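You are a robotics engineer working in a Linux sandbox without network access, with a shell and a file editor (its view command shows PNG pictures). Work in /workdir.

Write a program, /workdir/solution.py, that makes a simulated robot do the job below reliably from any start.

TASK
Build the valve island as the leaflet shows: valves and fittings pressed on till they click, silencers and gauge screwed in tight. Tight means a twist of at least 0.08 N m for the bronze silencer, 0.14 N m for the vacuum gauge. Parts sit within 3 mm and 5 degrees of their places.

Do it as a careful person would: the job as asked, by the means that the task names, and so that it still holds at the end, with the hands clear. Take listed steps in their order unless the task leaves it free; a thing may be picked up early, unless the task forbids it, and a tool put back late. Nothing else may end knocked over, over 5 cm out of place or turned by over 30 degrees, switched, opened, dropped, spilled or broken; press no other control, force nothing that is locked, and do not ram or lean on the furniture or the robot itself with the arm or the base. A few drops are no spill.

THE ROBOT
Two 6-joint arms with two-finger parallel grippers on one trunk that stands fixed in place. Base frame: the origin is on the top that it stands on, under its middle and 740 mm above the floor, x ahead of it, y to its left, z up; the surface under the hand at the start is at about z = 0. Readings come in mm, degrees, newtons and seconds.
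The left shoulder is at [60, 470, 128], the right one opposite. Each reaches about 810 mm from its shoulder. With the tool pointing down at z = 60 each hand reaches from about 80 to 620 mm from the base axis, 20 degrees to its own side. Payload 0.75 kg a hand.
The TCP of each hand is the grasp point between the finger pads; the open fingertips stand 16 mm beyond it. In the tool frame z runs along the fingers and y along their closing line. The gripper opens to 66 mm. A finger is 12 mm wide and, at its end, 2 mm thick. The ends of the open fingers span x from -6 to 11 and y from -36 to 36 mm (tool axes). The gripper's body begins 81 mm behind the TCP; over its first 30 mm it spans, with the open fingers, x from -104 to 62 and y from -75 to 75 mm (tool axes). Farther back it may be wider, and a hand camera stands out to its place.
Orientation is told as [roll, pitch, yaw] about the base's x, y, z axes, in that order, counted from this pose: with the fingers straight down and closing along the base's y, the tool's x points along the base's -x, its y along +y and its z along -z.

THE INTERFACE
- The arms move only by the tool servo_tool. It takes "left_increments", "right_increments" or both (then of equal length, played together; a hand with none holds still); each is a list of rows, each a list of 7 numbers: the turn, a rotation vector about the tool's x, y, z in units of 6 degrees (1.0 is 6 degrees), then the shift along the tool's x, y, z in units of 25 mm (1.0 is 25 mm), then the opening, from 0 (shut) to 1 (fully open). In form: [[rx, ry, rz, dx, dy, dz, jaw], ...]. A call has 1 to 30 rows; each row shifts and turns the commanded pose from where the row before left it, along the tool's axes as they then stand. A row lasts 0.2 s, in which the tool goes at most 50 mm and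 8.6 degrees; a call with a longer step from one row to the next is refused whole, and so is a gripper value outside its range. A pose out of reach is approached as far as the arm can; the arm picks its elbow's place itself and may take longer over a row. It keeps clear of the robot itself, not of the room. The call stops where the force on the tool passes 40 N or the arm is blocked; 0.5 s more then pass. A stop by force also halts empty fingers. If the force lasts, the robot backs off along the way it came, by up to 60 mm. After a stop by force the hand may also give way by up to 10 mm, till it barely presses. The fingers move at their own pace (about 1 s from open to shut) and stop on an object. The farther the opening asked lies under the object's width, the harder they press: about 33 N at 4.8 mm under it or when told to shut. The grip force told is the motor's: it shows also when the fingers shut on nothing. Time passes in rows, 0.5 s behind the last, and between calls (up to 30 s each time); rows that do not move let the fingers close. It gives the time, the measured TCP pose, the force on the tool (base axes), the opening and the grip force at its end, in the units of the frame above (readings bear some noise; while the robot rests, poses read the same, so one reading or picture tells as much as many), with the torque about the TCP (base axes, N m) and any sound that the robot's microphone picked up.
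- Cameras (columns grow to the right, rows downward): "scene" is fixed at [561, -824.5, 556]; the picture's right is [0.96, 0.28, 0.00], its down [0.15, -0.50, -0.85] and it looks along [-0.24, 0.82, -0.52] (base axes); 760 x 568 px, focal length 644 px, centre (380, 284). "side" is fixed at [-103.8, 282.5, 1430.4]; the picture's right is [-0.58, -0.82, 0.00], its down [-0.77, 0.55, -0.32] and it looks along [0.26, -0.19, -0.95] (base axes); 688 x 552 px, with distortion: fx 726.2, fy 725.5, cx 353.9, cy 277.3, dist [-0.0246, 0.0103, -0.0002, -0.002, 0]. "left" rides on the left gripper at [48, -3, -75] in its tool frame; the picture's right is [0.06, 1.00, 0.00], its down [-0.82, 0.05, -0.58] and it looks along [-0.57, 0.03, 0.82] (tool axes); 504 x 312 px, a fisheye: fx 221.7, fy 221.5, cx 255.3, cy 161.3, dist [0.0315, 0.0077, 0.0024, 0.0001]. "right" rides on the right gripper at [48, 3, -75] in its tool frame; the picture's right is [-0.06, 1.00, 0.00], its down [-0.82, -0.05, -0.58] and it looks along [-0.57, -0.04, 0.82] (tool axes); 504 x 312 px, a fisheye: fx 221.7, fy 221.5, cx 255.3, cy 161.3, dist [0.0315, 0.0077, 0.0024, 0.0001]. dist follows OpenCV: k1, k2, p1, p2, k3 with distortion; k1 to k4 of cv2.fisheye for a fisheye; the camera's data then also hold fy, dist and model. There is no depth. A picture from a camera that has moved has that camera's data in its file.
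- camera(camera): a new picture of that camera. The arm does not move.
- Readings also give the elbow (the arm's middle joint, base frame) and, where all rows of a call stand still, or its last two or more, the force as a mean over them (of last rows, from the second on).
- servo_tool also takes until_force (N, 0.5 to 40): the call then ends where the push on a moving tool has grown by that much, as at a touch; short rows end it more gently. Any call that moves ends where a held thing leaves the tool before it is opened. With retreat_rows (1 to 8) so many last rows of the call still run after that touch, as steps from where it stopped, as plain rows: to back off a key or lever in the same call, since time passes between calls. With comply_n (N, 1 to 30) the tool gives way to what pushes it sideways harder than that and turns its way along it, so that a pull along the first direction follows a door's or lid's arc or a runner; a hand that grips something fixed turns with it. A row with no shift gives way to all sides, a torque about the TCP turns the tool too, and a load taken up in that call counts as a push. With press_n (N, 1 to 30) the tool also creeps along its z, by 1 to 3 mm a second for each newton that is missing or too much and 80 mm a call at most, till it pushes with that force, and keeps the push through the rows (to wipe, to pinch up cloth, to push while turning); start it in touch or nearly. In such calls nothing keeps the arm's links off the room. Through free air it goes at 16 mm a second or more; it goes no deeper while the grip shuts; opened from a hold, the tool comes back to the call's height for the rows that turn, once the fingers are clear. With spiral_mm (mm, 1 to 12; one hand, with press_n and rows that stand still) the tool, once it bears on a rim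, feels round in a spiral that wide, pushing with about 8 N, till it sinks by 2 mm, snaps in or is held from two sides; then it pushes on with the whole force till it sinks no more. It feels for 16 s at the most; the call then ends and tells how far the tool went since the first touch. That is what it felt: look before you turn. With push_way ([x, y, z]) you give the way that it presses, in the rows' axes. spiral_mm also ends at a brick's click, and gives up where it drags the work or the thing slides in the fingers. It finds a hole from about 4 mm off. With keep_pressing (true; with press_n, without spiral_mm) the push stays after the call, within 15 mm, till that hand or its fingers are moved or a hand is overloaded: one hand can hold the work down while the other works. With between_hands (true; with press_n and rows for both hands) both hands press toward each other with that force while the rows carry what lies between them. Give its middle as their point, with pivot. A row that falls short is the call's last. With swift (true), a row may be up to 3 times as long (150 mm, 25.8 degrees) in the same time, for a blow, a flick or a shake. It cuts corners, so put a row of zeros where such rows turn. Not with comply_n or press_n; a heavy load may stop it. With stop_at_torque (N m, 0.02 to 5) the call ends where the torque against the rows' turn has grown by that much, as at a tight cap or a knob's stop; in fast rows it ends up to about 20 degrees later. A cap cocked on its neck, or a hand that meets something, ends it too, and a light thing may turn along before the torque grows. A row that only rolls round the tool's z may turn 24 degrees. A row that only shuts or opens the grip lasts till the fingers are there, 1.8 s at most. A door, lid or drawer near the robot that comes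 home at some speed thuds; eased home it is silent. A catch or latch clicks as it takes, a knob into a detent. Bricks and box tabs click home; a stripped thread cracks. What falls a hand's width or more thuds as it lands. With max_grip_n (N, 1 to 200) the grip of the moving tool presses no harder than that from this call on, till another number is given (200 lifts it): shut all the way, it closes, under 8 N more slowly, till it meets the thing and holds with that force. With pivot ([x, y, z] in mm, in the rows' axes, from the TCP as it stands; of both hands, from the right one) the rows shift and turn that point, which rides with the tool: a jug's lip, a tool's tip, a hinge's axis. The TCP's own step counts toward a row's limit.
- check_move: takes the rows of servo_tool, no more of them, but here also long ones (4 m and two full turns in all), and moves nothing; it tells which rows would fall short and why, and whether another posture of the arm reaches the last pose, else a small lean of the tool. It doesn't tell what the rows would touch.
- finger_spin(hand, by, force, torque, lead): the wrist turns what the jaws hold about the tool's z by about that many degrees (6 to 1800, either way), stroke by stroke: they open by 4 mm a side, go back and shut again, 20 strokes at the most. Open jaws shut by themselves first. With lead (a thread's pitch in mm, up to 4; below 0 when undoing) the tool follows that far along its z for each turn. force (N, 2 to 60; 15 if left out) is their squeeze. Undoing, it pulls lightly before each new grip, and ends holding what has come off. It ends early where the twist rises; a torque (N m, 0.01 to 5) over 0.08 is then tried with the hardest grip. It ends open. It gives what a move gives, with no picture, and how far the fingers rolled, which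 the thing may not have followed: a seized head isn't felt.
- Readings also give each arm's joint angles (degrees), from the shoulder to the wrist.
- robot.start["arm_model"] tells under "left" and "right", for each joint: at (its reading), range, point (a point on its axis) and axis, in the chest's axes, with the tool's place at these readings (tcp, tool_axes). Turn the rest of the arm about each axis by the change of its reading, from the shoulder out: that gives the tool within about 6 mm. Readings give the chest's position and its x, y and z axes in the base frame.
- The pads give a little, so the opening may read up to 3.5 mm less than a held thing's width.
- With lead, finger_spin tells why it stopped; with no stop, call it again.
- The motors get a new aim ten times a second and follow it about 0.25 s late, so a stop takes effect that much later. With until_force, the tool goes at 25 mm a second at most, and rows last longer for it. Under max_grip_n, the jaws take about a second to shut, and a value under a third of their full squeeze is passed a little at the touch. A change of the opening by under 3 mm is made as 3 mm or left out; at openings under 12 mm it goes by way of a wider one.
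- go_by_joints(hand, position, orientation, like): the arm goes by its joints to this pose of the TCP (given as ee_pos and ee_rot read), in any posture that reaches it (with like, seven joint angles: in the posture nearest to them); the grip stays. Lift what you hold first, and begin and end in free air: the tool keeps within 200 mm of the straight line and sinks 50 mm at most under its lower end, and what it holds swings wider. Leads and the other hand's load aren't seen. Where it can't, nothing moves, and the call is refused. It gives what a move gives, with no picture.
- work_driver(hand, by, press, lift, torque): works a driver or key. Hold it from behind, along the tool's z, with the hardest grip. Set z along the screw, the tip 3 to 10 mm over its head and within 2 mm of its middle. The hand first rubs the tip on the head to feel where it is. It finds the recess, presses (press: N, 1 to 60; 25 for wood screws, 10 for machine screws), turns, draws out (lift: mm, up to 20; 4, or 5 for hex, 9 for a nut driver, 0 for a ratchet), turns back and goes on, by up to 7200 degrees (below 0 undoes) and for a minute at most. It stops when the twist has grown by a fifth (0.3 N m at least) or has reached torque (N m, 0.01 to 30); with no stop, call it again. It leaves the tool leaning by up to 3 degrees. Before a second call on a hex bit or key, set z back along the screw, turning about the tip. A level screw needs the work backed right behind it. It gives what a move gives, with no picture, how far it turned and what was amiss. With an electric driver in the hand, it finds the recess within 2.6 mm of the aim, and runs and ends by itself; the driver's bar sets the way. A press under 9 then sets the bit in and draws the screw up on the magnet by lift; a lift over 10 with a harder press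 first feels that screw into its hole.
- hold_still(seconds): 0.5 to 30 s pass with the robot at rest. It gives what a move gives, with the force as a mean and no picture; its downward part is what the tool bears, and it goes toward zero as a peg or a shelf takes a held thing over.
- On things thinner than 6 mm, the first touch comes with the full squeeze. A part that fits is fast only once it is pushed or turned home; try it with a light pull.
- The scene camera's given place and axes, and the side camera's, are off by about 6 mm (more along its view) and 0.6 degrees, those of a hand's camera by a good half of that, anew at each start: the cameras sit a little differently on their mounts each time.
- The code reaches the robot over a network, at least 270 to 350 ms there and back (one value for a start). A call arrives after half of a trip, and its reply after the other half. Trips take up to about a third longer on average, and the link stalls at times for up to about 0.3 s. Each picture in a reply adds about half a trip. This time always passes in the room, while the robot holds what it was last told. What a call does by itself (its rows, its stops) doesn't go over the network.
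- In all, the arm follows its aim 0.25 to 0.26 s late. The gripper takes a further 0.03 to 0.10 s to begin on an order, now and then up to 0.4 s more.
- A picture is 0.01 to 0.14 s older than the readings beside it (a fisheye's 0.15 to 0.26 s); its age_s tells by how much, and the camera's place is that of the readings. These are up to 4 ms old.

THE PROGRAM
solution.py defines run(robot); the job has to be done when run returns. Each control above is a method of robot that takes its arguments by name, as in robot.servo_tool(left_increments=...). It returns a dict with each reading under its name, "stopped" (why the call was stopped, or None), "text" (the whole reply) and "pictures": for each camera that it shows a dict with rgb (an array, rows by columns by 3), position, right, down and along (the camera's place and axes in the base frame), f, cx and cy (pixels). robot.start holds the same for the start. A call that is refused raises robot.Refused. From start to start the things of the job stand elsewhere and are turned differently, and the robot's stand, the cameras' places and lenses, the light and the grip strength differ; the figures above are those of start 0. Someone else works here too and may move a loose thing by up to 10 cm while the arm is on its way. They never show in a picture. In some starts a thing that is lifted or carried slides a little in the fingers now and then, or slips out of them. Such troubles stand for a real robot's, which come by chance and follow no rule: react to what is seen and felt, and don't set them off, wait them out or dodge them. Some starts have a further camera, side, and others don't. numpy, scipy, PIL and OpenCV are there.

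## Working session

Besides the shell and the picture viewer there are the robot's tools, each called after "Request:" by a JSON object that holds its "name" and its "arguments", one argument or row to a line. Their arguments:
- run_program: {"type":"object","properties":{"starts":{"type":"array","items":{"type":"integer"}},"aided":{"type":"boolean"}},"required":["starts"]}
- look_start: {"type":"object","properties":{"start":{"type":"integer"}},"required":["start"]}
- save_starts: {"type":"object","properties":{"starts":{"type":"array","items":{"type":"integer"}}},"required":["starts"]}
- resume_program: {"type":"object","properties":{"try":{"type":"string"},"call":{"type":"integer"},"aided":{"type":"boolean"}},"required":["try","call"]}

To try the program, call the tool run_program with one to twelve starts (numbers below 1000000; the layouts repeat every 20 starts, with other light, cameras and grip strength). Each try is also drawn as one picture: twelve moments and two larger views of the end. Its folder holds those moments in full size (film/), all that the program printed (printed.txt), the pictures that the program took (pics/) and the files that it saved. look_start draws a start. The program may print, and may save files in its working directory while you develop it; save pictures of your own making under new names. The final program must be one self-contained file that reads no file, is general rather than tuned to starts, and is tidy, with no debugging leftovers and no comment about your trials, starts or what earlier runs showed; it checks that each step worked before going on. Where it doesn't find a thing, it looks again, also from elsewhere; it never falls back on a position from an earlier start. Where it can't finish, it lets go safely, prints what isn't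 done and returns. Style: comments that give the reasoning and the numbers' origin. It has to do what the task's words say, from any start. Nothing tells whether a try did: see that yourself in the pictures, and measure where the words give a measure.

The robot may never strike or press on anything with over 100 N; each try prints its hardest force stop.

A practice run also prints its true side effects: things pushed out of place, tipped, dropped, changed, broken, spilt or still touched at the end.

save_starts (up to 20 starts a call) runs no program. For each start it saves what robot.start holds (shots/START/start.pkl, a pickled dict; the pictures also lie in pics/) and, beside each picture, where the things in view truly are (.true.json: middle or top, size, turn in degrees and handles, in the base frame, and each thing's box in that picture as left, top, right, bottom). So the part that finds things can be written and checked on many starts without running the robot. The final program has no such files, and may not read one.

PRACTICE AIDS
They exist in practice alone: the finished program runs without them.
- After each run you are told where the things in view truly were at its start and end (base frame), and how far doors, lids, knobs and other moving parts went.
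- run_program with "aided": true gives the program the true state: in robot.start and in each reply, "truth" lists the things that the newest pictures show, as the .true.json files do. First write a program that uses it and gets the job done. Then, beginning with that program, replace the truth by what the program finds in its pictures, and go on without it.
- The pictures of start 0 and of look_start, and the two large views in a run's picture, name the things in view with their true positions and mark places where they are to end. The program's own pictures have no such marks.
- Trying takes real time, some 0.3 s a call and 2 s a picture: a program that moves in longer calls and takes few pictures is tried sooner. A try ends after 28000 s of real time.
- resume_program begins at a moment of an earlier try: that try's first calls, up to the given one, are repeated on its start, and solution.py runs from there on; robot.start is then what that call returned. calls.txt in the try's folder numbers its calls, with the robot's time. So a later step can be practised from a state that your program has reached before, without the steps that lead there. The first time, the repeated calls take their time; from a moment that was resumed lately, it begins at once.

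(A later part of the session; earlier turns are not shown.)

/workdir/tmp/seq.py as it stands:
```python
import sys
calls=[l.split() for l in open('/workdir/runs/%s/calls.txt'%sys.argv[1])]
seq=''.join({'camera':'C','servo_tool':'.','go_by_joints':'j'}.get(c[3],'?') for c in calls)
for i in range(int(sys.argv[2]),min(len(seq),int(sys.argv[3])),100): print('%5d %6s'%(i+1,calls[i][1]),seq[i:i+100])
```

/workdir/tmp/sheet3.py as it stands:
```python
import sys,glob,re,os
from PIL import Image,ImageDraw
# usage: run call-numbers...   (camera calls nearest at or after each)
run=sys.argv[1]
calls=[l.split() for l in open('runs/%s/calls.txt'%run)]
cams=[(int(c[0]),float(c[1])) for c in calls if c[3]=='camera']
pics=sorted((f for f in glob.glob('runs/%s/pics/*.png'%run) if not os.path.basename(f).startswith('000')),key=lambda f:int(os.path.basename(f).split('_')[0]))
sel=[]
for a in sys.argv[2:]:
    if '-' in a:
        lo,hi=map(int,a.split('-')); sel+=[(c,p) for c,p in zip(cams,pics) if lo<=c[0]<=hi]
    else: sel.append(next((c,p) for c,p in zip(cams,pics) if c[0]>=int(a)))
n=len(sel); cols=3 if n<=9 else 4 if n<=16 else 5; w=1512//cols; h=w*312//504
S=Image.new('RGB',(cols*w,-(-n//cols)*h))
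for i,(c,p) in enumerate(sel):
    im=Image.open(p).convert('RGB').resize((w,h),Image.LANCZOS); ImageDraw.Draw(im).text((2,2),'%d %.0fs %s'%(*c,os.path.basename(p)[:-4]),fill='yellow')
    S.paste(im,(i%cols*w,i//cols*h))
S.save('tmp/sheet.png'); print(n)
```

Request:
{"name": "run_program", "arguments": {
  "starts": [101,102,103,104,105,106,107,108,109,110]
}}

```text
start 101: the program ran to its end; ended at 2737 s after 1450 calls; force stops 0; side effects: none; picture: runs/032_start101/film.png
truly, at the start (base frame, mm): manifold block middle [417.0, 73.0, 25.0], turned -91.0 degrees; valve seal middle [415.0, 490.0, 18.0], turned -87.0 degrees; valve seal middle [418.0, 435.0, 18.0], turned -87.0 degrees; valve seal middle [421.0, 379.0, 18.0], turned -87.0 degrees; valve seal middle [425.0, 323.0, 18.0], turned -87.0 degrees; solenoid valve middle [487.0, -238.0, 19.0], turned 62.0 degrees; push-in fitting middle [239.0, 319.0, 16.0], turned 80.0 degrees; solenoid valve middle [531.0, -348.0, 14.0], turned -17.0 degrees; push-in fitting middle [275.0, 422.0, 16.0], turned 30.0 degrees; solenoid valve middle [240.0, -346.0, 19.0], turned -90.0 degrees; push-in fitting middle [278.0, 488.0, 16.0], turned 9.0 degrees; solenoid valve middle [492.0, -167.0, 19.0], turned 2.0 degrees; push-in fitting middle [354.0, 333.0, 16.0], turned -163.0 degrees; bronze silencer middle [289.0, -214.0, 18.0], turned -17.0 degrees; bronze silencer middle [214.0, -184.0, 10.0], turned 166.0 degrees; vacuum gauge middle [417.0, -322.0, 29.0], turned 1.0 degrees
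truly, at the end (base frame, mm): manifold block middle [417.0, 73.0, 25.0], turned -91.0 degrees; valve seal middle [435.0, 52.0, 37.0], turned -91.0 degrees; valve seal middle [437.0, 95.0, 37.0], turned -90.0 degrees; valve seal middle [434.0, 7.0, 37.0], turned -91.0 degrees; valve seal middle [437.0, 138.0, 37.0], turned -91.0 degrees; solenoid valve middle [437.0, 139.0, 66.0], turned -91.0 degrees; push-in fitting middle [381.0, 52.0, 41.0], turned -152.0 degrees; solenoid valve middle [435.0, 51.0, 66.0], turned -91.0 degrees; push-in fitting middle [383.0, 140.0, 41.0], turned -157.0 degrees; solenoid valve middle [434.0, 7.0, 66.0], turned -91.0 degrees; push-in fitting middle [382.0, 96.0, 41.0], turned -91.0 degrees; solenoid valve middle [436.0, 95.0, 66.0], turned -91.0 degrees; push-in fitting middle [380.0, 8.0, 41.0], turned -168.0 degrees; bronze silencer middle [392.0, 196.0, 50.0], turned 133.0 degrees; bronze silencer middle [448.0, 195.0, 50.0], turned 104.0 degrees; vacuum gauge middle [415.0, -49.0, 48.0], turned 7.0 degrees
Trouble: a solenoid valve is not made out in the hand.
Trouble: a solenoid valve does not go in.
Trouble: a push-in fitting is not where it was.
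The valve island is built.

start 102: the program ran to its end; ended at 2037 s after 1161 calls; force stops 0; side effects: none; picture: runs/032_start102/film.png
truly, at the start (base frame, mm): manifold block middle [359.0, -10.0, 25.0], turned -79.0 degrees; valve seal middle [430.0, 383.0, 18.0], turned -90.0 degrees; valve seal middle [430.0, 327.0, 18.0], turned -90.0 degrees; valve seal middle [430.0, 271.0, 18.0], turned -90.0 degrees; valve seal middle [430.0, 215.0, 18.0], turned -90.0 degrees; solenoid valve middle [392.0, -240.0, 19.0], turned -169.0 degrees; push-in fitting middle [542.0, 328.0, 8.0], turned 153.0 degrees; solenoid valve middle [244.0, -316.0, 19.0], turned 125.0 degrees; push-in fitting middle [225.0, 144.0, 8.0], turned 157.0 degrees; solenoid valve middle [363.0, -365.0, 19.0], turned -101.0 degrees; push-in fitting middle [289.0, 449.0, 8.0], turned -69.0 degrees; solenoid valve middle [537.0, -341.0, 11.0], turned -106.0 degrees; push-in fitting middle [348.0, 391.0, 16.0], turned -64.0 degrees; bronze silencer middle [225.0, -434.0, 10.0], turned 12.0 degrees; bronze silencer middle [331.0, -455.0, 10.0], turned -86.0 degrees; vacuum gauge middle [274.0, -368.0, 29.0], turned -100.0 degrees
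truly, at the end (base frame, mm): manifold block middle [359.0, -10.0, 25.0], turned -79.0 degrees; valve seal middle [364.0, 58.0, 37.0], turned -79.0 degrees; valve seal middle [373.0, 15.0, 37.0], turned -79.0 degrees; valve seal middle [381.0, -28.0, 37.0], turned -79.0 degrees; valve seal middle [389.0, -71.0, 37.0], turned -80.0 degrees; solenoid valve middle [381.0, -29.0, 66.0], turned -79.0 degrees; push-in fitting middle [328.0, -38.0, 41.0], turned -91.0 degrees; solenoid valve middle [364.0, 58.0, 66.0], turned -79.0 degrees; push-in fitting middle [319.0, 5.0, 41.0], turned -147.0 degrees; solenoid valve middle [372.0, 15.0, 66.0], turned -79.0 degrees; push-in fitting middle [311.0, 48.0, 41.0], turned 0.0 degrees; solenoid valve middle [389.0, -72.0, 66.0], turned -79.0 degrees; push-in fitting middle [336.0, -82.0, 41.0], turned -166.0 degrees; bronze silencer middle [309.0, 105.0, 50.0], turned -151.0 degrees; bronze silencer middle [364.0, 115.0, 50.0], turned -63.0 degrees; vacuum gauge middle [382.0, -130.0, 48.0], turned -74.0 degrees
Trouble: the arm was stopped on its way.
The valve island is built.

start 103: the program ran to its end; ended at 2188 s after 1244 calls; force stops 0; side effects: none; picture: runs/032_start103/film.png
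truly, at the start (base frame, mm): manifold block middle [367.0, -7.0, 25.0], turned -84.0 degrees; valve seal middle [430.0, 383.0, 18.0], turned -90.0 degrees; valve seal middle [430.0, 327.0, 18.0], turned -90.0 degrees; valve seal middle [430.0, 271.0, 18.0], turned -90.0 degrees; valve seal middle [430.0, 215.0, 18.0], turned -90.0 degrees; solenoid valve middle [218.0, -358.0, 17.0], turned -179.0 degrees; push-in fitting middle [338.0, 201.0, 16.0], turned 96.0 degrees; solenoid valve middle [430.0, -350.0, 19.0], turned 46.0 degrees; push-in fitting middle [248.0, 171.0, 10.0], turned -114.0 degrees; solenoid valve middle [515.0, -327.0, 15.0], turned 1.0 degrees; push-in fitting middle [295.0, 447.0, 8.0], turned 80.0 degrees; solenoid valve middle [214.0, -263.0, 17.0], turned -179.0 degrees; push-in fitting middle [236.0, 443.0, 8.0], turned -49.0 degrees; bronze silencer middle [376.0, -431.0, 18.0], turned 85.0 degrees; bronze silencer middle [425.0, -232.0, 18.0], turned -23.0 degrees; vacuum gauge middle [520.0, -422.0, 21.0], turned -136.0 degrees
truly, at the end (base frame, mm): manifold block middle [367.0, -7.0, 25.0], turned -84.0 degrees; valve seal middle [378.0, 60.0, 37.0], turned -83.0 degrees; valve seal middle [383.0, 17.0, 37.0], turned -84.0 degrees; valve seal middle [393.0, -71.0, 37.0], turned -84.0 degrees; valve seal middle [388.0, -26.0, 37.0], turned -84.0 degrees; solenoid valve middle [393.0, -71.0, 66.0], turned -84.0 degrees; push-in fitting middle [339.0, -76.0, 41.0], turned 159.0 degrees; solenoid valve middle [383.0, 17.0, 66.0], turned -83.0 degrees; push-in fitting middle [334.0, -33.0, 41.0], turned -175.0 degrees; solenoid valve middle [378.0, 61.0, 66.0], turned -83.0 degrees; push-in fitting middle [324.0, 55.0, 41.0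], turned 12.0 degrees; solenoid valve middle [388.0, -27.0, 66.0], turned -83.0 degrees; push-in fitting middle [329.0, 11.0, 41.0], turned 16.0 degrees; bronze silencer middle [326.0, 111.0, 50.0], turned 142.0 degrees; bronze silencer middle [381.0, 118.0, 50.0], turned 100.0 degrees; vacuum gauge middle [381.0, -128.0, 48.0], turned -127.0 degrees
Trouble: a solenoid valve is not where it was.
The valve island is built.

start 104: the program ran to its end; ended at 2454 s after 1299 calls; force stops 0; side effects: none; picture: runs/032_start104/film.png
truly, at the start (base frame, mm): manifold block middle [403.0, -11.0, 25.0], turned -90.0 degrees; valve seal middle [427.0, 383.0, 18.0], turned -95.0 degrees; valve seal middle [421.0, 327.0, 18.0], turned -95.0 degrees; valve seal middle [416.0, 272.0, 18.0], turned -95.0 degrees; valve seal middle [411.0, 216.0, 18.0], turned -95.0 degrees; solenoid valve middle [486.0, -416.0, 17.0], turned 0.0 degrees; push-in fitting middle [478.0, 374.0, 16.0], turned 120.0 degrees; solenoid valve middle [249.0, -248.0, 19.0], turned 5.0 degrees; push-in fitting middle [228.0, 131.0, 8.0], turned -69.0 degrees; solenoid valve middle [396.0, -411.0, 19.0], turned -90.0 degrees; push-in fitting middle [226.0, 203.0, 16.0], turned -48.0 degrees; solenoid valve middle [379.0, -242.0, 19.0], turned 61.0 degrees; push-in fitting middle [473.0, 228.0, 16.0], turned 156.0 degrees; bronze silencer middle [231.0, -357.0, 18.0], turned 111.0 degrees; bronze silencer middle [235.0, -304.0, 18.0], turned -108.0 degrees; vacuum gauge middle [314.0, -372.0, 29.0], turned -56.0 degrees
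truly, at the end (base frame, mm): manifold block middle [403.0, -11.0, 25.0], turned -90.0 degrees; valve seal middle [421.0, 55.0, 37.0], turned -90.0 degrees; valve seal middle [421.0, 12.0, 37.0], turned -89.0 degrees; valve seal middle [421.0, -33.0, 37.0], turned -90.0 degrees; valve seal middle [421.0, -77.0, 37.0], turned -90.0 degrees; solenoid valve middle [421.0, -77.0, 66.0], turned -90.0 degrees; push-in fitting middle [367.0, -77.0, 41.0], turned 162.0 degrees; solenoid valve middle [421.0, 11.0, 66.0], turned -90.0 degrees; push-in fitting middle [367.0, 55.0, 41.0], turned 167.0 degrees; solenoid valve middle [421.0, -33.0, 66.0], turned -90.0 degrees; push-in fitting middle [367.0, 11.0, 41.0], turned 172.0 degrees; solenoid valve middle [421.0, 55.0, 66.0], turned -90.0 degrees; push-in fitting middle [367.0, -33.0, 41.0], turned 168.0 degrees; bronze silencer middle [376.0, 111.0, 50.0], turned 102.0 degrees; bronze silencer middle [432.0, 111.0, 50.0], turned 107.0 degrees; vacuum gauge middle [402.0, -133.0, 48.0], turned -69.0 degrees
Trouble: the fingers have no room at the seat of a solenoid valve.
Trouble: a place is out of reach.
The valve island is built.

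start 105: the program ran to its end; ended at 2500 s after 1409 calls; force stops 0; side effects: none; picture: runs/032_start105/film.png
truly, at the start (base frame, mm): manifold block middle [390.0, -12.0, 25.0], turned -90.0 degrees; valve seal middle [430.0, 383.0, 18.0], turned -90.0 degrees; valve seal middle [430.0, 327.0, 18.0], turned -90.0 degrees; valve seal middle [430.0, 271.0, 18.0], turned -90.0 degrees; valve seal middle [430.0, 215.0, 18.0], turned -90.0 degrees; solenoid valve middle [213.0, -320.0, 18.0], turned -175.0 degrees; push-in fitting middle [420.0, 441.0, 8.0], turned 95.0 degrees; solenoid valve middle [488.0, -282.0, 16.0], turned 5.0 degrees; push-in fitting middle [454.0, 157.0, 8.0], turned -83.0 degrees; solenoid valve middle [521.0, -361.0, 14.0], turned -1.0 degrees; push-in fitting middle [482.0, 58.0, 8.0], turned 162.0 degrees; solenoid valve middle [375.0, -275.0, 19.0], turned -3.0 degrees; push-in fitting middle [518.0, 263.0, 8.0], turned 60.0 degrees; bronze silencer middle [226.0, -264.0, 18.0], turned 51.0 degrees; bronze silencer middle [215.0, -423.0, 10.0], turned 11.0 degrees; vacuum gauge middle [499.0, -425.0, 21.0], turned 103.0 degrees
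truly, at the end (base frame, mm): manifold block middle [390.0, -12.0, 25.0], turned -90.0 degrees; valve seal middle [408.0, 11.0, 37.0], turned -90.0 degrees; valve seal middle [408.0, 54.0, 37.0], turned -90.0 degrees; valve seal middle [408.0, -34.0, 37.0], turned -91.0 degrees; valve seal middle [408.0, -78.0, 37.0], turned -91.0 degrees; solenoid valve middle [408.0, -78.0, 66.0], turned -90.0 degrees; push-in fitting middle [354.0, -78.0, 41.0], turned 179.0 degrees; solenoid valve middle [408.0, 10.0, 66.0], turned -90.0 degrees; push-in fitting middle [354.0, 54.0, 41.0], turned -39.0 degrees; solenoid valve middle [408.0, -34.0, 66.0], turned -90.0 degrees; push-in fitting middle [354.0, 10.0, 41.0], turned -136.0 degrees; solenoid valve middle [408.0, 54.0, 66.0], turned -90.0 degrees; push-in fitting middle [354.0, -34.0, 41.0], turned 143.0 degrees; bronze silencer middle [418.0, 110.0, 50.0], turned 104.0 degrees; bronze silencer middle [362.0, 110.0, 50.0], turned -135.0 degrees; vacuum gauge middle [390.0, -134.0, 48.0], turned 99.0 degrees
Trouble: the arm was stopped on its way.
Trouble: the arm was stopped on its way.
Trouble: the arm was stopped on its way.
The valve island is built.

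start 106: the program ran to its end; ended at 2236 s after 1266 calls; force stops 0; side effects: none; picture: runs/032_start106/film.png
truly, at the start (base frame, mm): manifold block middle [401.0, -15.0, 25.0], turned -90.0 degrees; valve seal middle [427.0, 392.0, 18.0], turned -92.0 degrees; valve seal middle [425.0, 336.0, 18.0], turned -92.0 degrees; valve seal middle [424.0, 280.0, 18.0], turned -92.0 degrees; valve seal middle [422.0, 224.0, 18.0], turned -92.0 degrees; solenoid valve middle [346.0, -366.0, 19.0], turned 86.0 degrees; push-in fitting middle [508.0, 399.0, 8.0], turned 21.0 degrees; solenoid valve middle [450.0, -305.0, 19.0], turned 73.0 degrees; push-in fitting middle [477.0, 273.0, 16.0], turned 115.0 degrees; solenoid valve middle [596.0, -359.0, 11.0], turned 77.0 degrees; push-in fitting middle [221.0, 354.0, 8.0], turned -177.0 degrees; solenoid valve middle [202.0, -335.0, 15.0], turned 176.0 degrees; push-in fitting middle [477.0, 181.0, 14.0], turned -70.0 degrees; bronze silencer middle [237.0, -283.0, 18.0], turned -49.0 degrees; bronze silencer middle [346.0, -466.0, 10.0], turned -71.0 degrees; vacuum gauge middle [324.0, -217.0, 29.0], turned 101.0 degrees
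truly, at the end (base frame, mm): manifold block middle [401.0, -15.0, 25.0], turned -91.0 degrees; valve seal middle [418.0, -82.0, 37.0], turned -90.0 degrees; valve seal middle [419.0, 6.0, 37.0], turned -90.0 degrees; valve seal middle [419.0, 51.0, 37.0], turned -90.0 degrees; valve seal middle [419.0, -37.0, 37.0], turned -91.0 degrees; solenoid valve middle [419.0, 50.0, 66.0], turned -90.0 degrees; push-in fitting middle [365.0, 7.0, 41.0], turned 148.0 degrees; solenoid valve middle [419.0, 6.0, 66.0], turned -90.0 degrees; push-in fitting middle [364.0, -81.0, 41.0], turned 175.0 degrees; solenoid valve middle [419.0, -38.0, 66.0], turned -90.0 degrees; push-in fitting middle [365.0, 51.0, 41.0], turned 132.0 degrees; solenoid valve middle [418.0, -82.0, 66.0], turned -91.0 degrees; push-in fitting middle [365.0, -37.0, 41.0], turned 161.0 degrees; bronze silencer middle [430.0, 107.0, 50.0], turned -64.0 degrees; bronze silencer middle [374.0, 107.0, 50.0], turned -105.0 degrees; vacuum gauge middle [400.0, -137.0, 48.0], turned 115.0 degrees
The valve island is built.

start 107: the program ran to its end; ended at 2044 s after 1146 calls; force stops 0; side effects: none; picture: runs/032_start107/film.png
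truly, at the start (base frame, mm): manifold block middle [390.0, 88.0, 25.0], turned -90.0 degrees; valve seal middle [422.0, 482.0, 18.0], turned -91.0 degrees; valve seal middle [421.0, 426.0, 18.0], turned -91.0 degrees; valve seal middle [420.0, 370.0, 18.0], turned -91.0 degrees; valve seal middle [419.0, 314.0, 18.0], turned -91.0 degrees; solenoid valve middle [239.0, -190.0, 19.0], turned -180.0 degrees; push-in fitting middle [261.0, 336.0, 16.0], turned 47.0 degrees; solenoid valve middle [455.0, -235.0, 19.0], turned -10.0 degrees; push-in fitting middle [318.0, 284.0, 16.0], turned 89.0 degrees; solenoid valve middle [615.0, -197.0, 11.0], turned -40.0 degrees; push-in fitting middle [430.0, 534.0, 9.0], turned 83.0 degrees; solenoid valve middle [292.0, -121.0, 19.0], turned 121.0 degrees; push-in fitting middle [541.0, 325.0, 8.0], turned -35.0 degrees; bronze silencer middle [470.0, -102.0, 18.0], turned -12.0 degrees; bronze silencer middle [418.0, -142.0, 18.0], turned 136.0 degrees; vacuum gauge middle [280.0, -325.0, 29.0], turned 21.0 degrees
truly, at the end (base frame, mm): manifold block middle [390.0, 88.0, 25.0], turned -90.0 degrees; valve seal middle [408.0, 22.0, 37.0], turned -89.0 degrees; valve seal middle [407.0, 65.0, 37.0], turned -90.0 degrees; valve seal middle [407.0, 109.0, 37.0], turned -94.0 degrees; valve seal middle [408.0, 153.0, 37.0], turned -91.0 degrees; solenoid valve middle [408.0, 65.0, 66.0], turned -90.0 degrees; push-in fitting middle [354.0, 110.0, 41.0], turned 176.0 degrees; solenoid valve middle [408.0, 154.0, 66.0], turned -90.0 degrees; push-in fitting middle [354.0, 66.0, 41.0], turned 174.0 degrees; solenoid valve middle [408.0, 21.0, 66.0], turned -90.0 degrees; push-in fitting middle [354.0, 22.0, 41.0],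 turned 162.0 degrees; solenoid valve middle [408.0, 110.0, 66.0], turned -89.0 degrees; push-in fitting middle [354.0, 154.0, 41.0], turned 179.0 degrees; bronze silencer middle [362.0, 210.0, 50.0], turned 135.0 degrees; bronze silencer middle [418.0, 210.0, 50.0], turned -31.0 degrees; vacuum gauge middle [390.0, -34.0, 48.0], turned 47.0 degrees
Trouble: the manifold block is not where it was.
Trouble: the arm was stopped on its way.
The valve island is built.

start 108: the program ran to its end; ended at 2285 s after 1270 calls; force stops 0; side effects: none; picture: runs/032_start108/film.png
truly, at the start (base frame, mm): manifold block middle [390.0, 48.0, 25.0], turned -95.0 degrees; valve seal middle [430.0, 433.0, 18.0], turned -90.0 degrees; valve seal middle [430.0, 377.0, 18.0], turned -90.0 degrees; valve seal middle [430.0, 321.0, 18.0], turned -90.0 degrees; valve seal middle [430.0, 265.0, 18.0], turned -90.0 degrees; solenoid valve middle [349.0, -165.0, 19.0], turned 124.0 degrees; push-in fitting middle [370.0, 443.0, 16.0], turned -89.0 degrees; solenoid valve middle [466.0, -384.0, 19.0], turned -98.0 degrees; push-in fitting middle [251.0, 244.0, 16.0], turned 123.0 degrees; solenoid valve middle [251.0, -191.0, 19.0], turned 103.0 degrees; push-in fitting middle [269.0, 381.0, 16.0], turned 53.0 degrees; solenoid valve middle [250.0, -308.0, 19.0], turned 137.0 degrees; push-in fitting middle [327.0, 449.0, 16.0], turned -42.0 degrees; bronze silencer middle [422.0, -296.0, 18.0], turned -52.0 degrees; bronze silencer middle [409.0, -351.0, 18.0], turned 113.0 degrees; vacuum gauge middle [231.0, -388.0, 21.0], turned -88.0 degrees
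truly, at the end (base frame, mm): manifold block middle [389.0, 48.0, 25.0], turned -95.0 degrees; valve seal middle [406.0, 24.0, 37.0], turned -94.0 degrees; valve seal middle [402.0, -20.0, 37.0], turned -95.0 degrees; valve seal middle [409.0, 68.0, 37.0], turned -95.0 degrees; valve seal middle [412.0, 112.0, 37.0], turned -94.0 degrees; solenoid valve middle [402.0, -20.0, 66.0], turned -94.0 degrees; push-in fitting middle [348.0, -15.0, 41.0], turned -131.0 degrees; solenoid valve middle [409.0, 68.0, 66.0], turned -94.0 degrees; push-in fitting middle [355.0, 72.0, 41.0], turned 177.0 degrees; solenoid valve middle [413.0, 112.0, 66.0], turned -94.0 degrees; push-in fitting middle [352.0, 29.0, 41.0], turned 174.0 degrees; solenoid valve middle [406.0, 24.0, 66.0], turned -94.0 degrees; push-in fitting middle [359.0, 116.0, 41.0], turned -139.0 degrees; bronze silencer middle [371.0, 171.0, 50.0], turned 133.0 degrees; bronze silencer middle [427.0, 167.0, 50.0], turned -17.0 degrees; vacuum gauge middle [380.0, -74.0, 48.0], turned -130.0 degrees
Trouble: the arm was stopped on its way.
Trouble: a solenoid valve is not where it was.
The valve island is built.

start 109: the program ran to its end; ended at 2124 s after 1185 calls; force stops 0; side effects: none; picture: runs/032_start109/film.png
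truly, at the start (base frame, mm): manifold block middle [368.0, 100.0, 25.0], turned -89.0 degrees; valve seal middle [430.0, 483.0, 18.0], turned -90.0 degrees; valve seal middle [430.0, 427.0, 18.0], turned -90.0 degrees; valve seal middle [430.0, 371.0, 18.0], turned -90.0 degrees; valve seal middle [430.0, 315.0, 18.0], turned -90.0 degrees; solenoid valve middle [412.0, -115.0, 19.0], turned -3.0 degrees; push-in fitting middle [403.0, 541.0, 8.0], turned -144.0 degrees; solenoid valve middle [415.0, -194.0, 35.0], turned -90.0 degrees; push-in fitting middle [232.0, 322.0, 10.0], turned -174.0 degrees; solenoid valve middle [204.0, -240.0, 16.0], turned 180.0 degrees; push-in fitting middle [276.0, 410.0, 16.0], turned 144.0 degrees; solenoid valve middle [427.0, -335.0, 19.0], turned -64.0 degrees; push-in fitting middle [484.0, 156.0, 8.0], turned 60.0 degrees; bronze silencer middle [493.0, -206.0, 16.0], turned 127.0 degrees; bronze silencer middle [504.0, -339.0, 10.0], turned -49.0 degrees; vacuum gauge middle [283.0, -137.0, 29.0], turned -131.0 degrees
truly, at the end (base frame, mm): manifold block middle [368.0, 100.0, 25.0], turned -89.0 degrees; valve seal middle [385.0, 123.0, 37.0], turned -89.0 degrees; valve seal middle [386.0, 78.0, 37.0], turned -90.0 degrees; valve seal middle [387.0, 34.0, 37.0], turned -89.0 degrees; valve seal middle [385.0, 167.0, 37.0], turned -89.0 degrees; solenoid valve middle [385.0, 122.0, 66.0], turned -88.0 degrees; push-in fitting middle [331.0, 121.0, 41.0], turned 170.0 degrees; solenoid valve middle [384.0, 167.0, 66.0], turned -89.0 degrees; push-in fitting middle [332.0, 77.0, 41.0], turned 164.0 degrees; solenoid valve middle [386.0, 78.0, 66.0], turned -88.0 degrees; push-in fitting middle [325.0, 393.0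, 16.0], turned -73.0 degrees; solenoid valve middle [387.0, 34.0, 66.0], turned -89.0 degrees; push-in fitting middle [333.0, 33.0, 41.0], turned 146.0 degrees; bronze silencer middle [493.0, -206.0, 16.0], turned 127.0 degrees; bronze silencer middle [504.0, -339.0, 10.0], turned -49.0 degrees; vacuum gauge middle [283.0, -137.0, 29.0], turned -131.0 degrees
Trouble: a push-in fitting is not where it was.
Trouble: no push-in fitting can be gripped.
Trouble: no push-in fitting can be gripped.
Trouble: no push-in fitting can be gripped.
Trouble: no push-in fitting can be gripped.
Trouble: no push-in fitting can be gripped.
Trouble: a push-in fitting is not where it was.
Trouble: a push-in fitting is not where it was.
Trouble: no push-in fitting can be gripped.
Trouble: a push-in fitting is not where it was.
Trouble: no push-in fitting can be gripped.
Trouble: a push-in fitting is not where it was.
Giving up: a push-in fitting is not where it was.
Not done: push-in fitting 4, bronze silencer 1, bronze silencer 2, vacuum gauge 1.

start 110: the program ran to its end; ended at 2363 s after 1327 calls; force stops 0; side effects: none; picture: runs/032_start110/film.png
truly, at the start (base frame, mm): manifold block middle [376.0, 35.0, 25.0], turned -81.0 degrees; valve seal middle [430.0, 433.0, 18.0], turned -90.0 degrees; valve seal middle [430.0, 377.0, 18.0], turned -90.0 degrees; valve seal middle [430.0, 321.0, 18.0], turned -90.0 degrees; valve seal middle [430.0, 265.0, 18.0], turned -90.0 degrees; solenoid valve middle [250.0, -250.0, 19.0], turned 71.0 degrees; push-in fitting middle [261.0, 269.0, 16.0], turned 147.0 degrees; solenoid valve middle [485.0, -284.0, 19.0], turned -78.0 degrees; push-in fitting middle [354.0, 487.0, 8.0], turned -163.0 degrees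; solenoid valve middle [222.0, -333.0, 16.0], turned -178.0 degrees; push-in fitting middle [346.0, 421.0, 16.0], turned 43.0 degrees; solenoid valve middle [524.0, -317.0, 16.0], turned -35.0 degrees; push-in fitting middle [249.0, 427.0, 16.0], turned -141.0 degrees; bronze silencer middle [511.0, -367.0, 10.0], turned -162.0 degrees; bronze silencer middle [331.0, -185.0, 18.0], turned -115.0 degrees; vacuum gauge middle [342.0, -382.0, 29.0], turned -48.0 degrees
truly, at the end (base frame, mm): manifold block middle [376.0, 35.0, 25.0], turned -81.0 degrees; valve seal middle [383.0, 103.0, 37.0], turned -82.0 degrees; valve seal middle [397.0, 16.0, 37.0], turned -81.0 degrees; valve seal middle [390.0, 59.0, 37.0], turned -81.0 degrees; valve seal middle [404.0, -28.0, 37.0], turned -81.0 degrees; solenoid valve middle [390.0, 59.0, 66.0], turned -81.0 degrees; push-in fitting middle [344.0, 8.0, 41.0], turned -158.0 degrees; solenoid valve middle [383.0, 103.0, 66.0], turned -80.0 degrees; push-in fitting middle [330.0, 94.0, 41.0], turned 152.0 degrees; solenoid valve middle [404.0, -27.0, 66.0], turned -80.0 degrees; push-in fitting middle [337.0, 51.0, 41.0], turned -169.0 degrees; solenoid valve middle [397.0, 16.0, 66.0], turned -80.0 degrees; push-in fitting middle [351.0, -36.0, 41.0], turned -160.0 degrees; bronze silencer middle [384.0, 160.0, 50.0], turned -35.0 degrees; bronze silencer middle [328.0, 151.0, 50.0], turned 124.0 degrees; vacuum gauge middle [395.0, -85.0, 48.0], turned -105.0 degrees
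Trouble: the arm was stopped on its way.
Trouble: a bronze silencer has slipped out of the fingers.
The valve island is built.
```

```bash
cd /workdir; python tmp/seq.py 032_start109 0 1300
```

```text
    1    0.2 CCjj..C.C.C.C...C.C.C.C.C.C.C..C.C.C.C.C.C.C.C.C.C.C.C.C.C.C.C.C.C.C.C.C.C.C.C.C.C.C.C.C.C..C.C.C.C.
  101  202.9 C.C.C.C.C.C.C.C.C.C.C.C.C.C.C.C.C.C.C.C.C.Cj.........C.Cj............C...C.C.C.Cj.........C.Cj......
  201  401.5 ......C..C.C.C.Cj........C.Cj.....j............C..C.C.C..Cj........C.Cj.....j............C...C.C.C.C
  301  573.0 j.................C.C.....C.C.C..Cj...................C.Cj.................C...j...............C.C..
  401  739.5 C.C.C.Cj............C.Cj.....j.................C...j.................C.C..C.C.C..Cj............C..Cj
  501  915.1 .....j.................C...j................C.C..C.C.C.Cj.............C.C........C.C.C.Cj...........
  601 1088.1 .C.Cj.....j.................C...j.................C.C.C.C.C...C.C.C.C.C.C.C.C.C.C.C..Cj..........C.C
  701 1265.6 ......C.C.C...Cj..........C.Cj.....j.................C...C.C.C...Cj..........C.C......C.C.C...Cj....
  801 1439.5 ......C.Cj...................C...C.C.C...Cj..........C.C......C.C.C...Cj.........C.Cj.....j.........
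  901 1609.3 .j........C....C.C.C...C.C.C.C.C.C.C.C.C.C.C...C.C.C.C.C.C.C.C.C.C.C.C...C.C.C.C.C.C.C.C.C.C.C.C...C
 1001 1787.9 .C.C.C.C.C.C.C.C.C.C.C.C...C.C.C.C.C.C.C.C.C.C.C.C...C.C.C.C.C.C.C.C.C.C.C.C...C.C.C.C.C.C.C.C.C.C.C
 1101 1975.3 .C...C.C.C.C.C.C.C.C.C.C.C.C.C...C.C.C.C.C.C.C.C.C.C.C...C.C.C.C.C.C.C.C.C.C.C.C.C...
```

View /workdir/runs/032_start109/film.png

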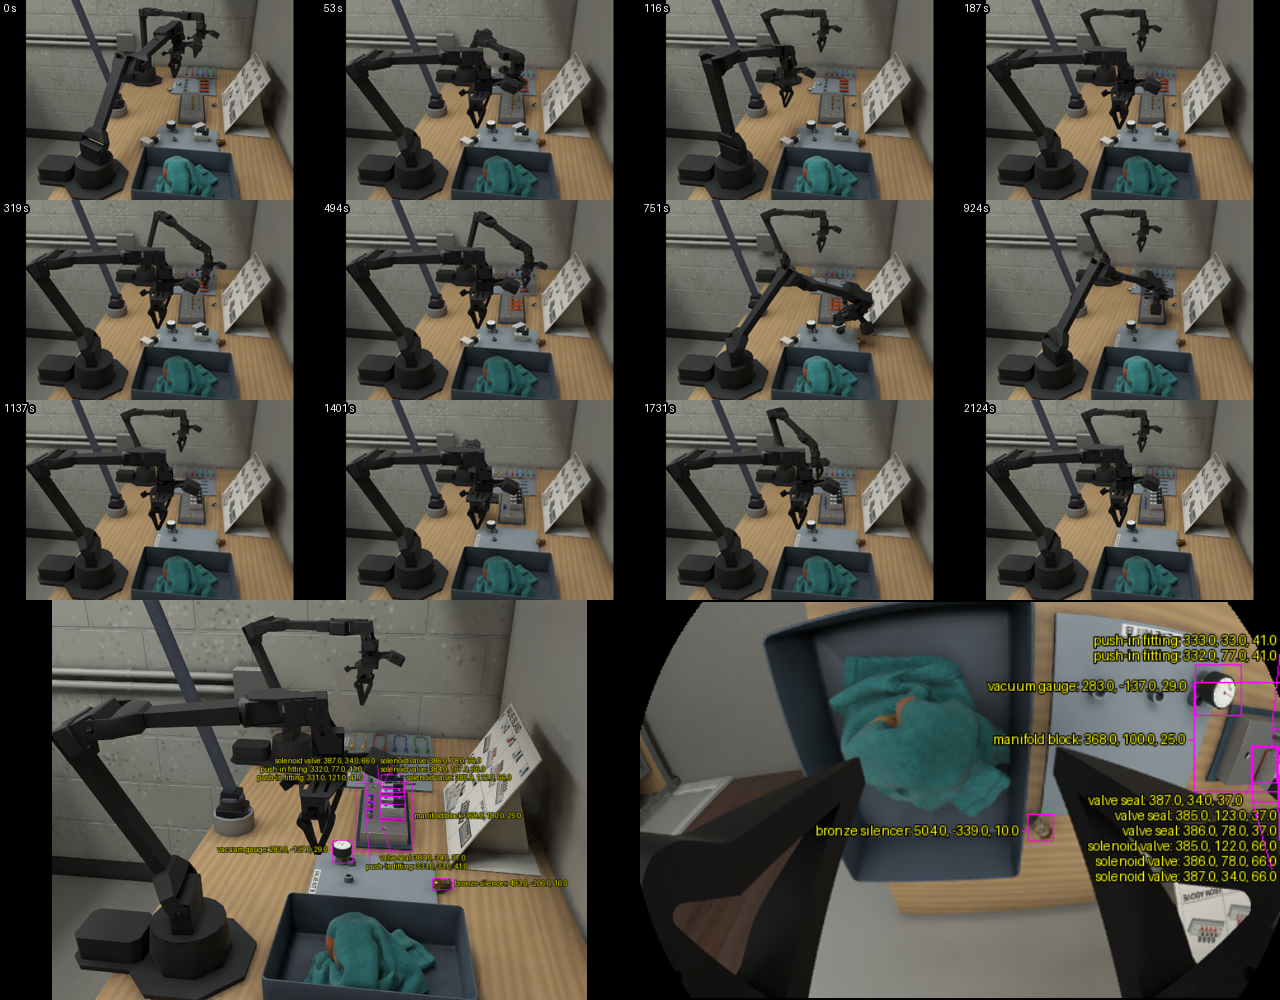

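```bash
cd /workdir && cmp solution.py tmp/solution_032.py && echo same && cat runs/032_start109/printed.txt | tail -40 && python tmp/sheet3.py 032_start109 915-922
```

```text
same
Trouble: a push-in fitting is not where it was.
Trouble: no push-in fitting can be gripped.
Trouble: no push-in fitting can be gripped.
Trouble: no push-in fitting can be gripped.
Trouble: no push-in fitting can be gripped.
Trouble: no push-in fitting can be gripped.
Trouble: a push-in fitting is not where it was.
Trouble: a push-in fitting is not where it was.
Trouble: no push-in fitting can be gripped.
Trouble: a push-in fitting is not where it was.
Trouble: no push-in fitting can be gripped.
Trouble: a push-in fitting is not where it was.
Giving up: a push-in fitting is not where it was.
Not done: push-in fitting 4, bronze silencer 1, bronze silencer 2, vacuum gauge 1.
3
```

```bash
cd /workdir && wc -l src/* && cat src/h_plan.py
```

```text
   109 src/a_head.py
   304 src/b_arm.py
   194 src/c_model.py
   295 src/d_view.py
   219 src/e_room.py
   187 src/f_find.py
   113 src/g_kind.py
   122 src/h_plan.py
   382 src/i_look.py
   180 src/j_job.py
   338 src/k_main.py
  2443 total


# ---------------------------------------------------------------- choosing grips

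AZIMUTHS = np.array([rot_z(angle) for angle in range(0, 360, 15)])
REGRIP = 5.0        # what a further move costs, on the scale of rate()


def way_out(tools):
    """The steepest way up on which the open fingers slide past what lies between them."""
    closing = tools[..., :3, 1]
    return unit(UP - closing * closing[..., 2:])


def hover_height(room, tools, gap, load=None, least=25):
    """How far above each pose the hand is free to swing. Beside a wall or the robot's post no height is enough."""
    heights = -room.spare(tools, gap, Room.HOVER, load)
    return np.maximum(least, np.where(heights < 200, heights, 70))


def rate(arm, tools, widths, room, least=25):
    """What it costs to grip or let go at each tool pose (inf where it can't be done), and its grade of clearance."""
    lean = angle_between(tools[..., :3, 2], -UP)
    tilt = np.degrees(np.arcsin(np.clip(np.abs(tools[..., 2, 1]), 0, 1)))       # of the closing line
    q = arm.joints_for(tools)
    usable = (lean < 62) & (tilt < 40) & room.allows(arm, q)
    grades = np.zeros(usable.shape, int)
    for width in np.unique(widths):
        these = usable & (widths == width)
        grades[these] = room.grade(tools[these], width)
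        these &= grades > 0
        hover = raised(tools[these], hover_height(room, tools[these], opening(width, 4), least=least) + 5)
        grades[these] *= room.allows(arm, arm.joints_for(hover)) & room.clear(hover, opening(width, 4), Room.HOVER)
    # Beside tight room, what costs is a tool that leans far, a stretched or folded arm, and joints near their limits.
    cost = (np.array([np.inf, 11, 6, 2, 0])[grades] + (lean / 45) ** 4 + (lean / 45) ** 2 + (tilt / 12) ** 2
            + np.maximum(50 - q[..., 2], 0) / 8 + np.maximum(q[..., 2] - 135, 0) / 6 + np.maximum(q[..., 2] - FOLDED, 0)
            + np.maximum(q[..., 4] - 112, 0) / 8 + np.maximum(30 - q[..., 4], 0) / 8
            + (q[..., 3] / 80) ** 2 + (q[..., 5] / 160) ** 4)
    for failed in arm.failures:
        cost += 4 * ((np.linalg.norm(tools[..., :3, 3] - failed[:3, 3], axis=-1) < 12)
                     & ((tools[..., :3, :3] * failed[:3, :3]).sum((-1, -2)) > 2.85))        # within 22 degrees
    return np.where(grades > 0, cost, np.inf), grades


def rate_grips(arm, kind, pose, room, least=25):
    """The cost, tool pose and grade of each of a kind's grips with the part at pose.

    A round part can be gripped from any side, and the best side is taken.
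    """
    tools = pose @ (AZIMUTHS if kind.is_round else AZIMUTHS[:1])[:, None] @ kind.grips
    cost, grades = rate(arm, tools, kind.widths, room, least)
    side, index = cost.argmin(0), np.arange(len(kind.grips))
    return cost[side, index] + kind.costs, tools[side, index], grades[side, index]


def resting_poses(kind, spots):
    return [kind.tidy(shift(*spot) @ rot_z(yaw) @ rest)
            for spot in spots for rest in kind.rests for yaw in range(0, 360, 30)]


class Move:
    """One pick and place.

    held is the part's pose in the tool's frame and goal its pose at the end, on the seat or on the bench. cost is that
    of the whole chain of moves that this one begins.
    """

    def __init__(self, part, arm, width, gap, held, goal, to_seat, cost):
        self.part, self.arm, self.width, self.gap = part, arm, width, gap
        self.held, self.goal, self.to_seat, self.cost = held, goal, to_seat, cost

    @property
    def load(self):
        return apply(self.held, self.part.kind.skin)

    def aim(self, goals, room):
        """Takes the best of some goals for the part as it is held now. Tells whether any of them can be reached."""
        kind = self.part.kind
        helds = self.held @ (AZIMUTHS if kind.is_round else kind.twins)
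        tools = raised(np.array(goals)[:, None] @ np.linalg.inv(helds), kind.drop)
        cost, grades = rate(self.arm, tools, self.width, room, kind.travel + 18 if self.to_seat else 25)
        best = np.unravel_index(cost.argmin(), cost.shape)
        if np.isfinite(cost[best]):
            self.goal, self.held, self.gap = goals[best[0]], helds[best[1]], opening(self.width, grades[best])
        return np.isfinite(cost[best])


def plan_move(arms, part, seat, room, spots):
    """The first move of the cheapest chain that takes a part to a seat, by way of rests on the bench's free spots.

    With no seat, the part only goes to one of the spots.
    """
    def node(pose, lift, least=25, further=0):
        costs, tools, grades = zip(*(rate_grips(arm, kind, raised(pose, lift), room, least) for arm in arms))
        return lift, np.ravel(np.add(costs, further)), np.concatenate(tools), np.concatenate(grades)

    kind = part.kind
    nodes = [node(kind.tidy(part.pose), room.sunk(apply(part.pose, kind.skin)))]
    if not np.isfinite(nodes[0][1]).any():
        return None
    if seat is not None:
        nodes += [node(seat @ twin, kind.drop, kind.travel + 18, kind.fitting_costs)
                  for twin in kind.twins if twin[2, 2] > 0]
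    seats = len(nodes)
    if min([(nodes[0][1] + entry[1]).min() for entry in nodes[1:]], default=np.inf) > REGRIP + 2:
        nodes += [node(pose, kind.drop / 2) for pose in resting_poses(kind, spots)]
    costs = np.array([entry[1] for entry in nodes])
    hops = np.array([(cost + costs).min(1) for cost in costs]) + REGRIP
    np.fill_diagonal(hops, np.inf)
    hops[:, 0] = np.inf
    to_go = np.full(len(nodes), np.inf)
    to_go[1:None if seat is None else seats] = 0
    for _ in range(3):
        to_go = np.minimum(to_go, (hops + to_go).min(1))
    if not np.isfinite(to_go[0]):
        return None
    following = (hops[0] + to_go).argmin()
    index = (costs[0] + costs[following]).argmin()
    (sunk, _, picks, grades), (lift, _, puts, _) = nodes[0], nodes[following]
    held, width = inverse(picks[index]) @ raised(part.pose, sunk), kind.widths[index % len(kind.grips)]
    return Move(part, arms[index // len(kind.grips)], width, opening(width, grades[index]), held,
                raised(puts[index], -lift) @ held, following < seats, to_go[0])
```

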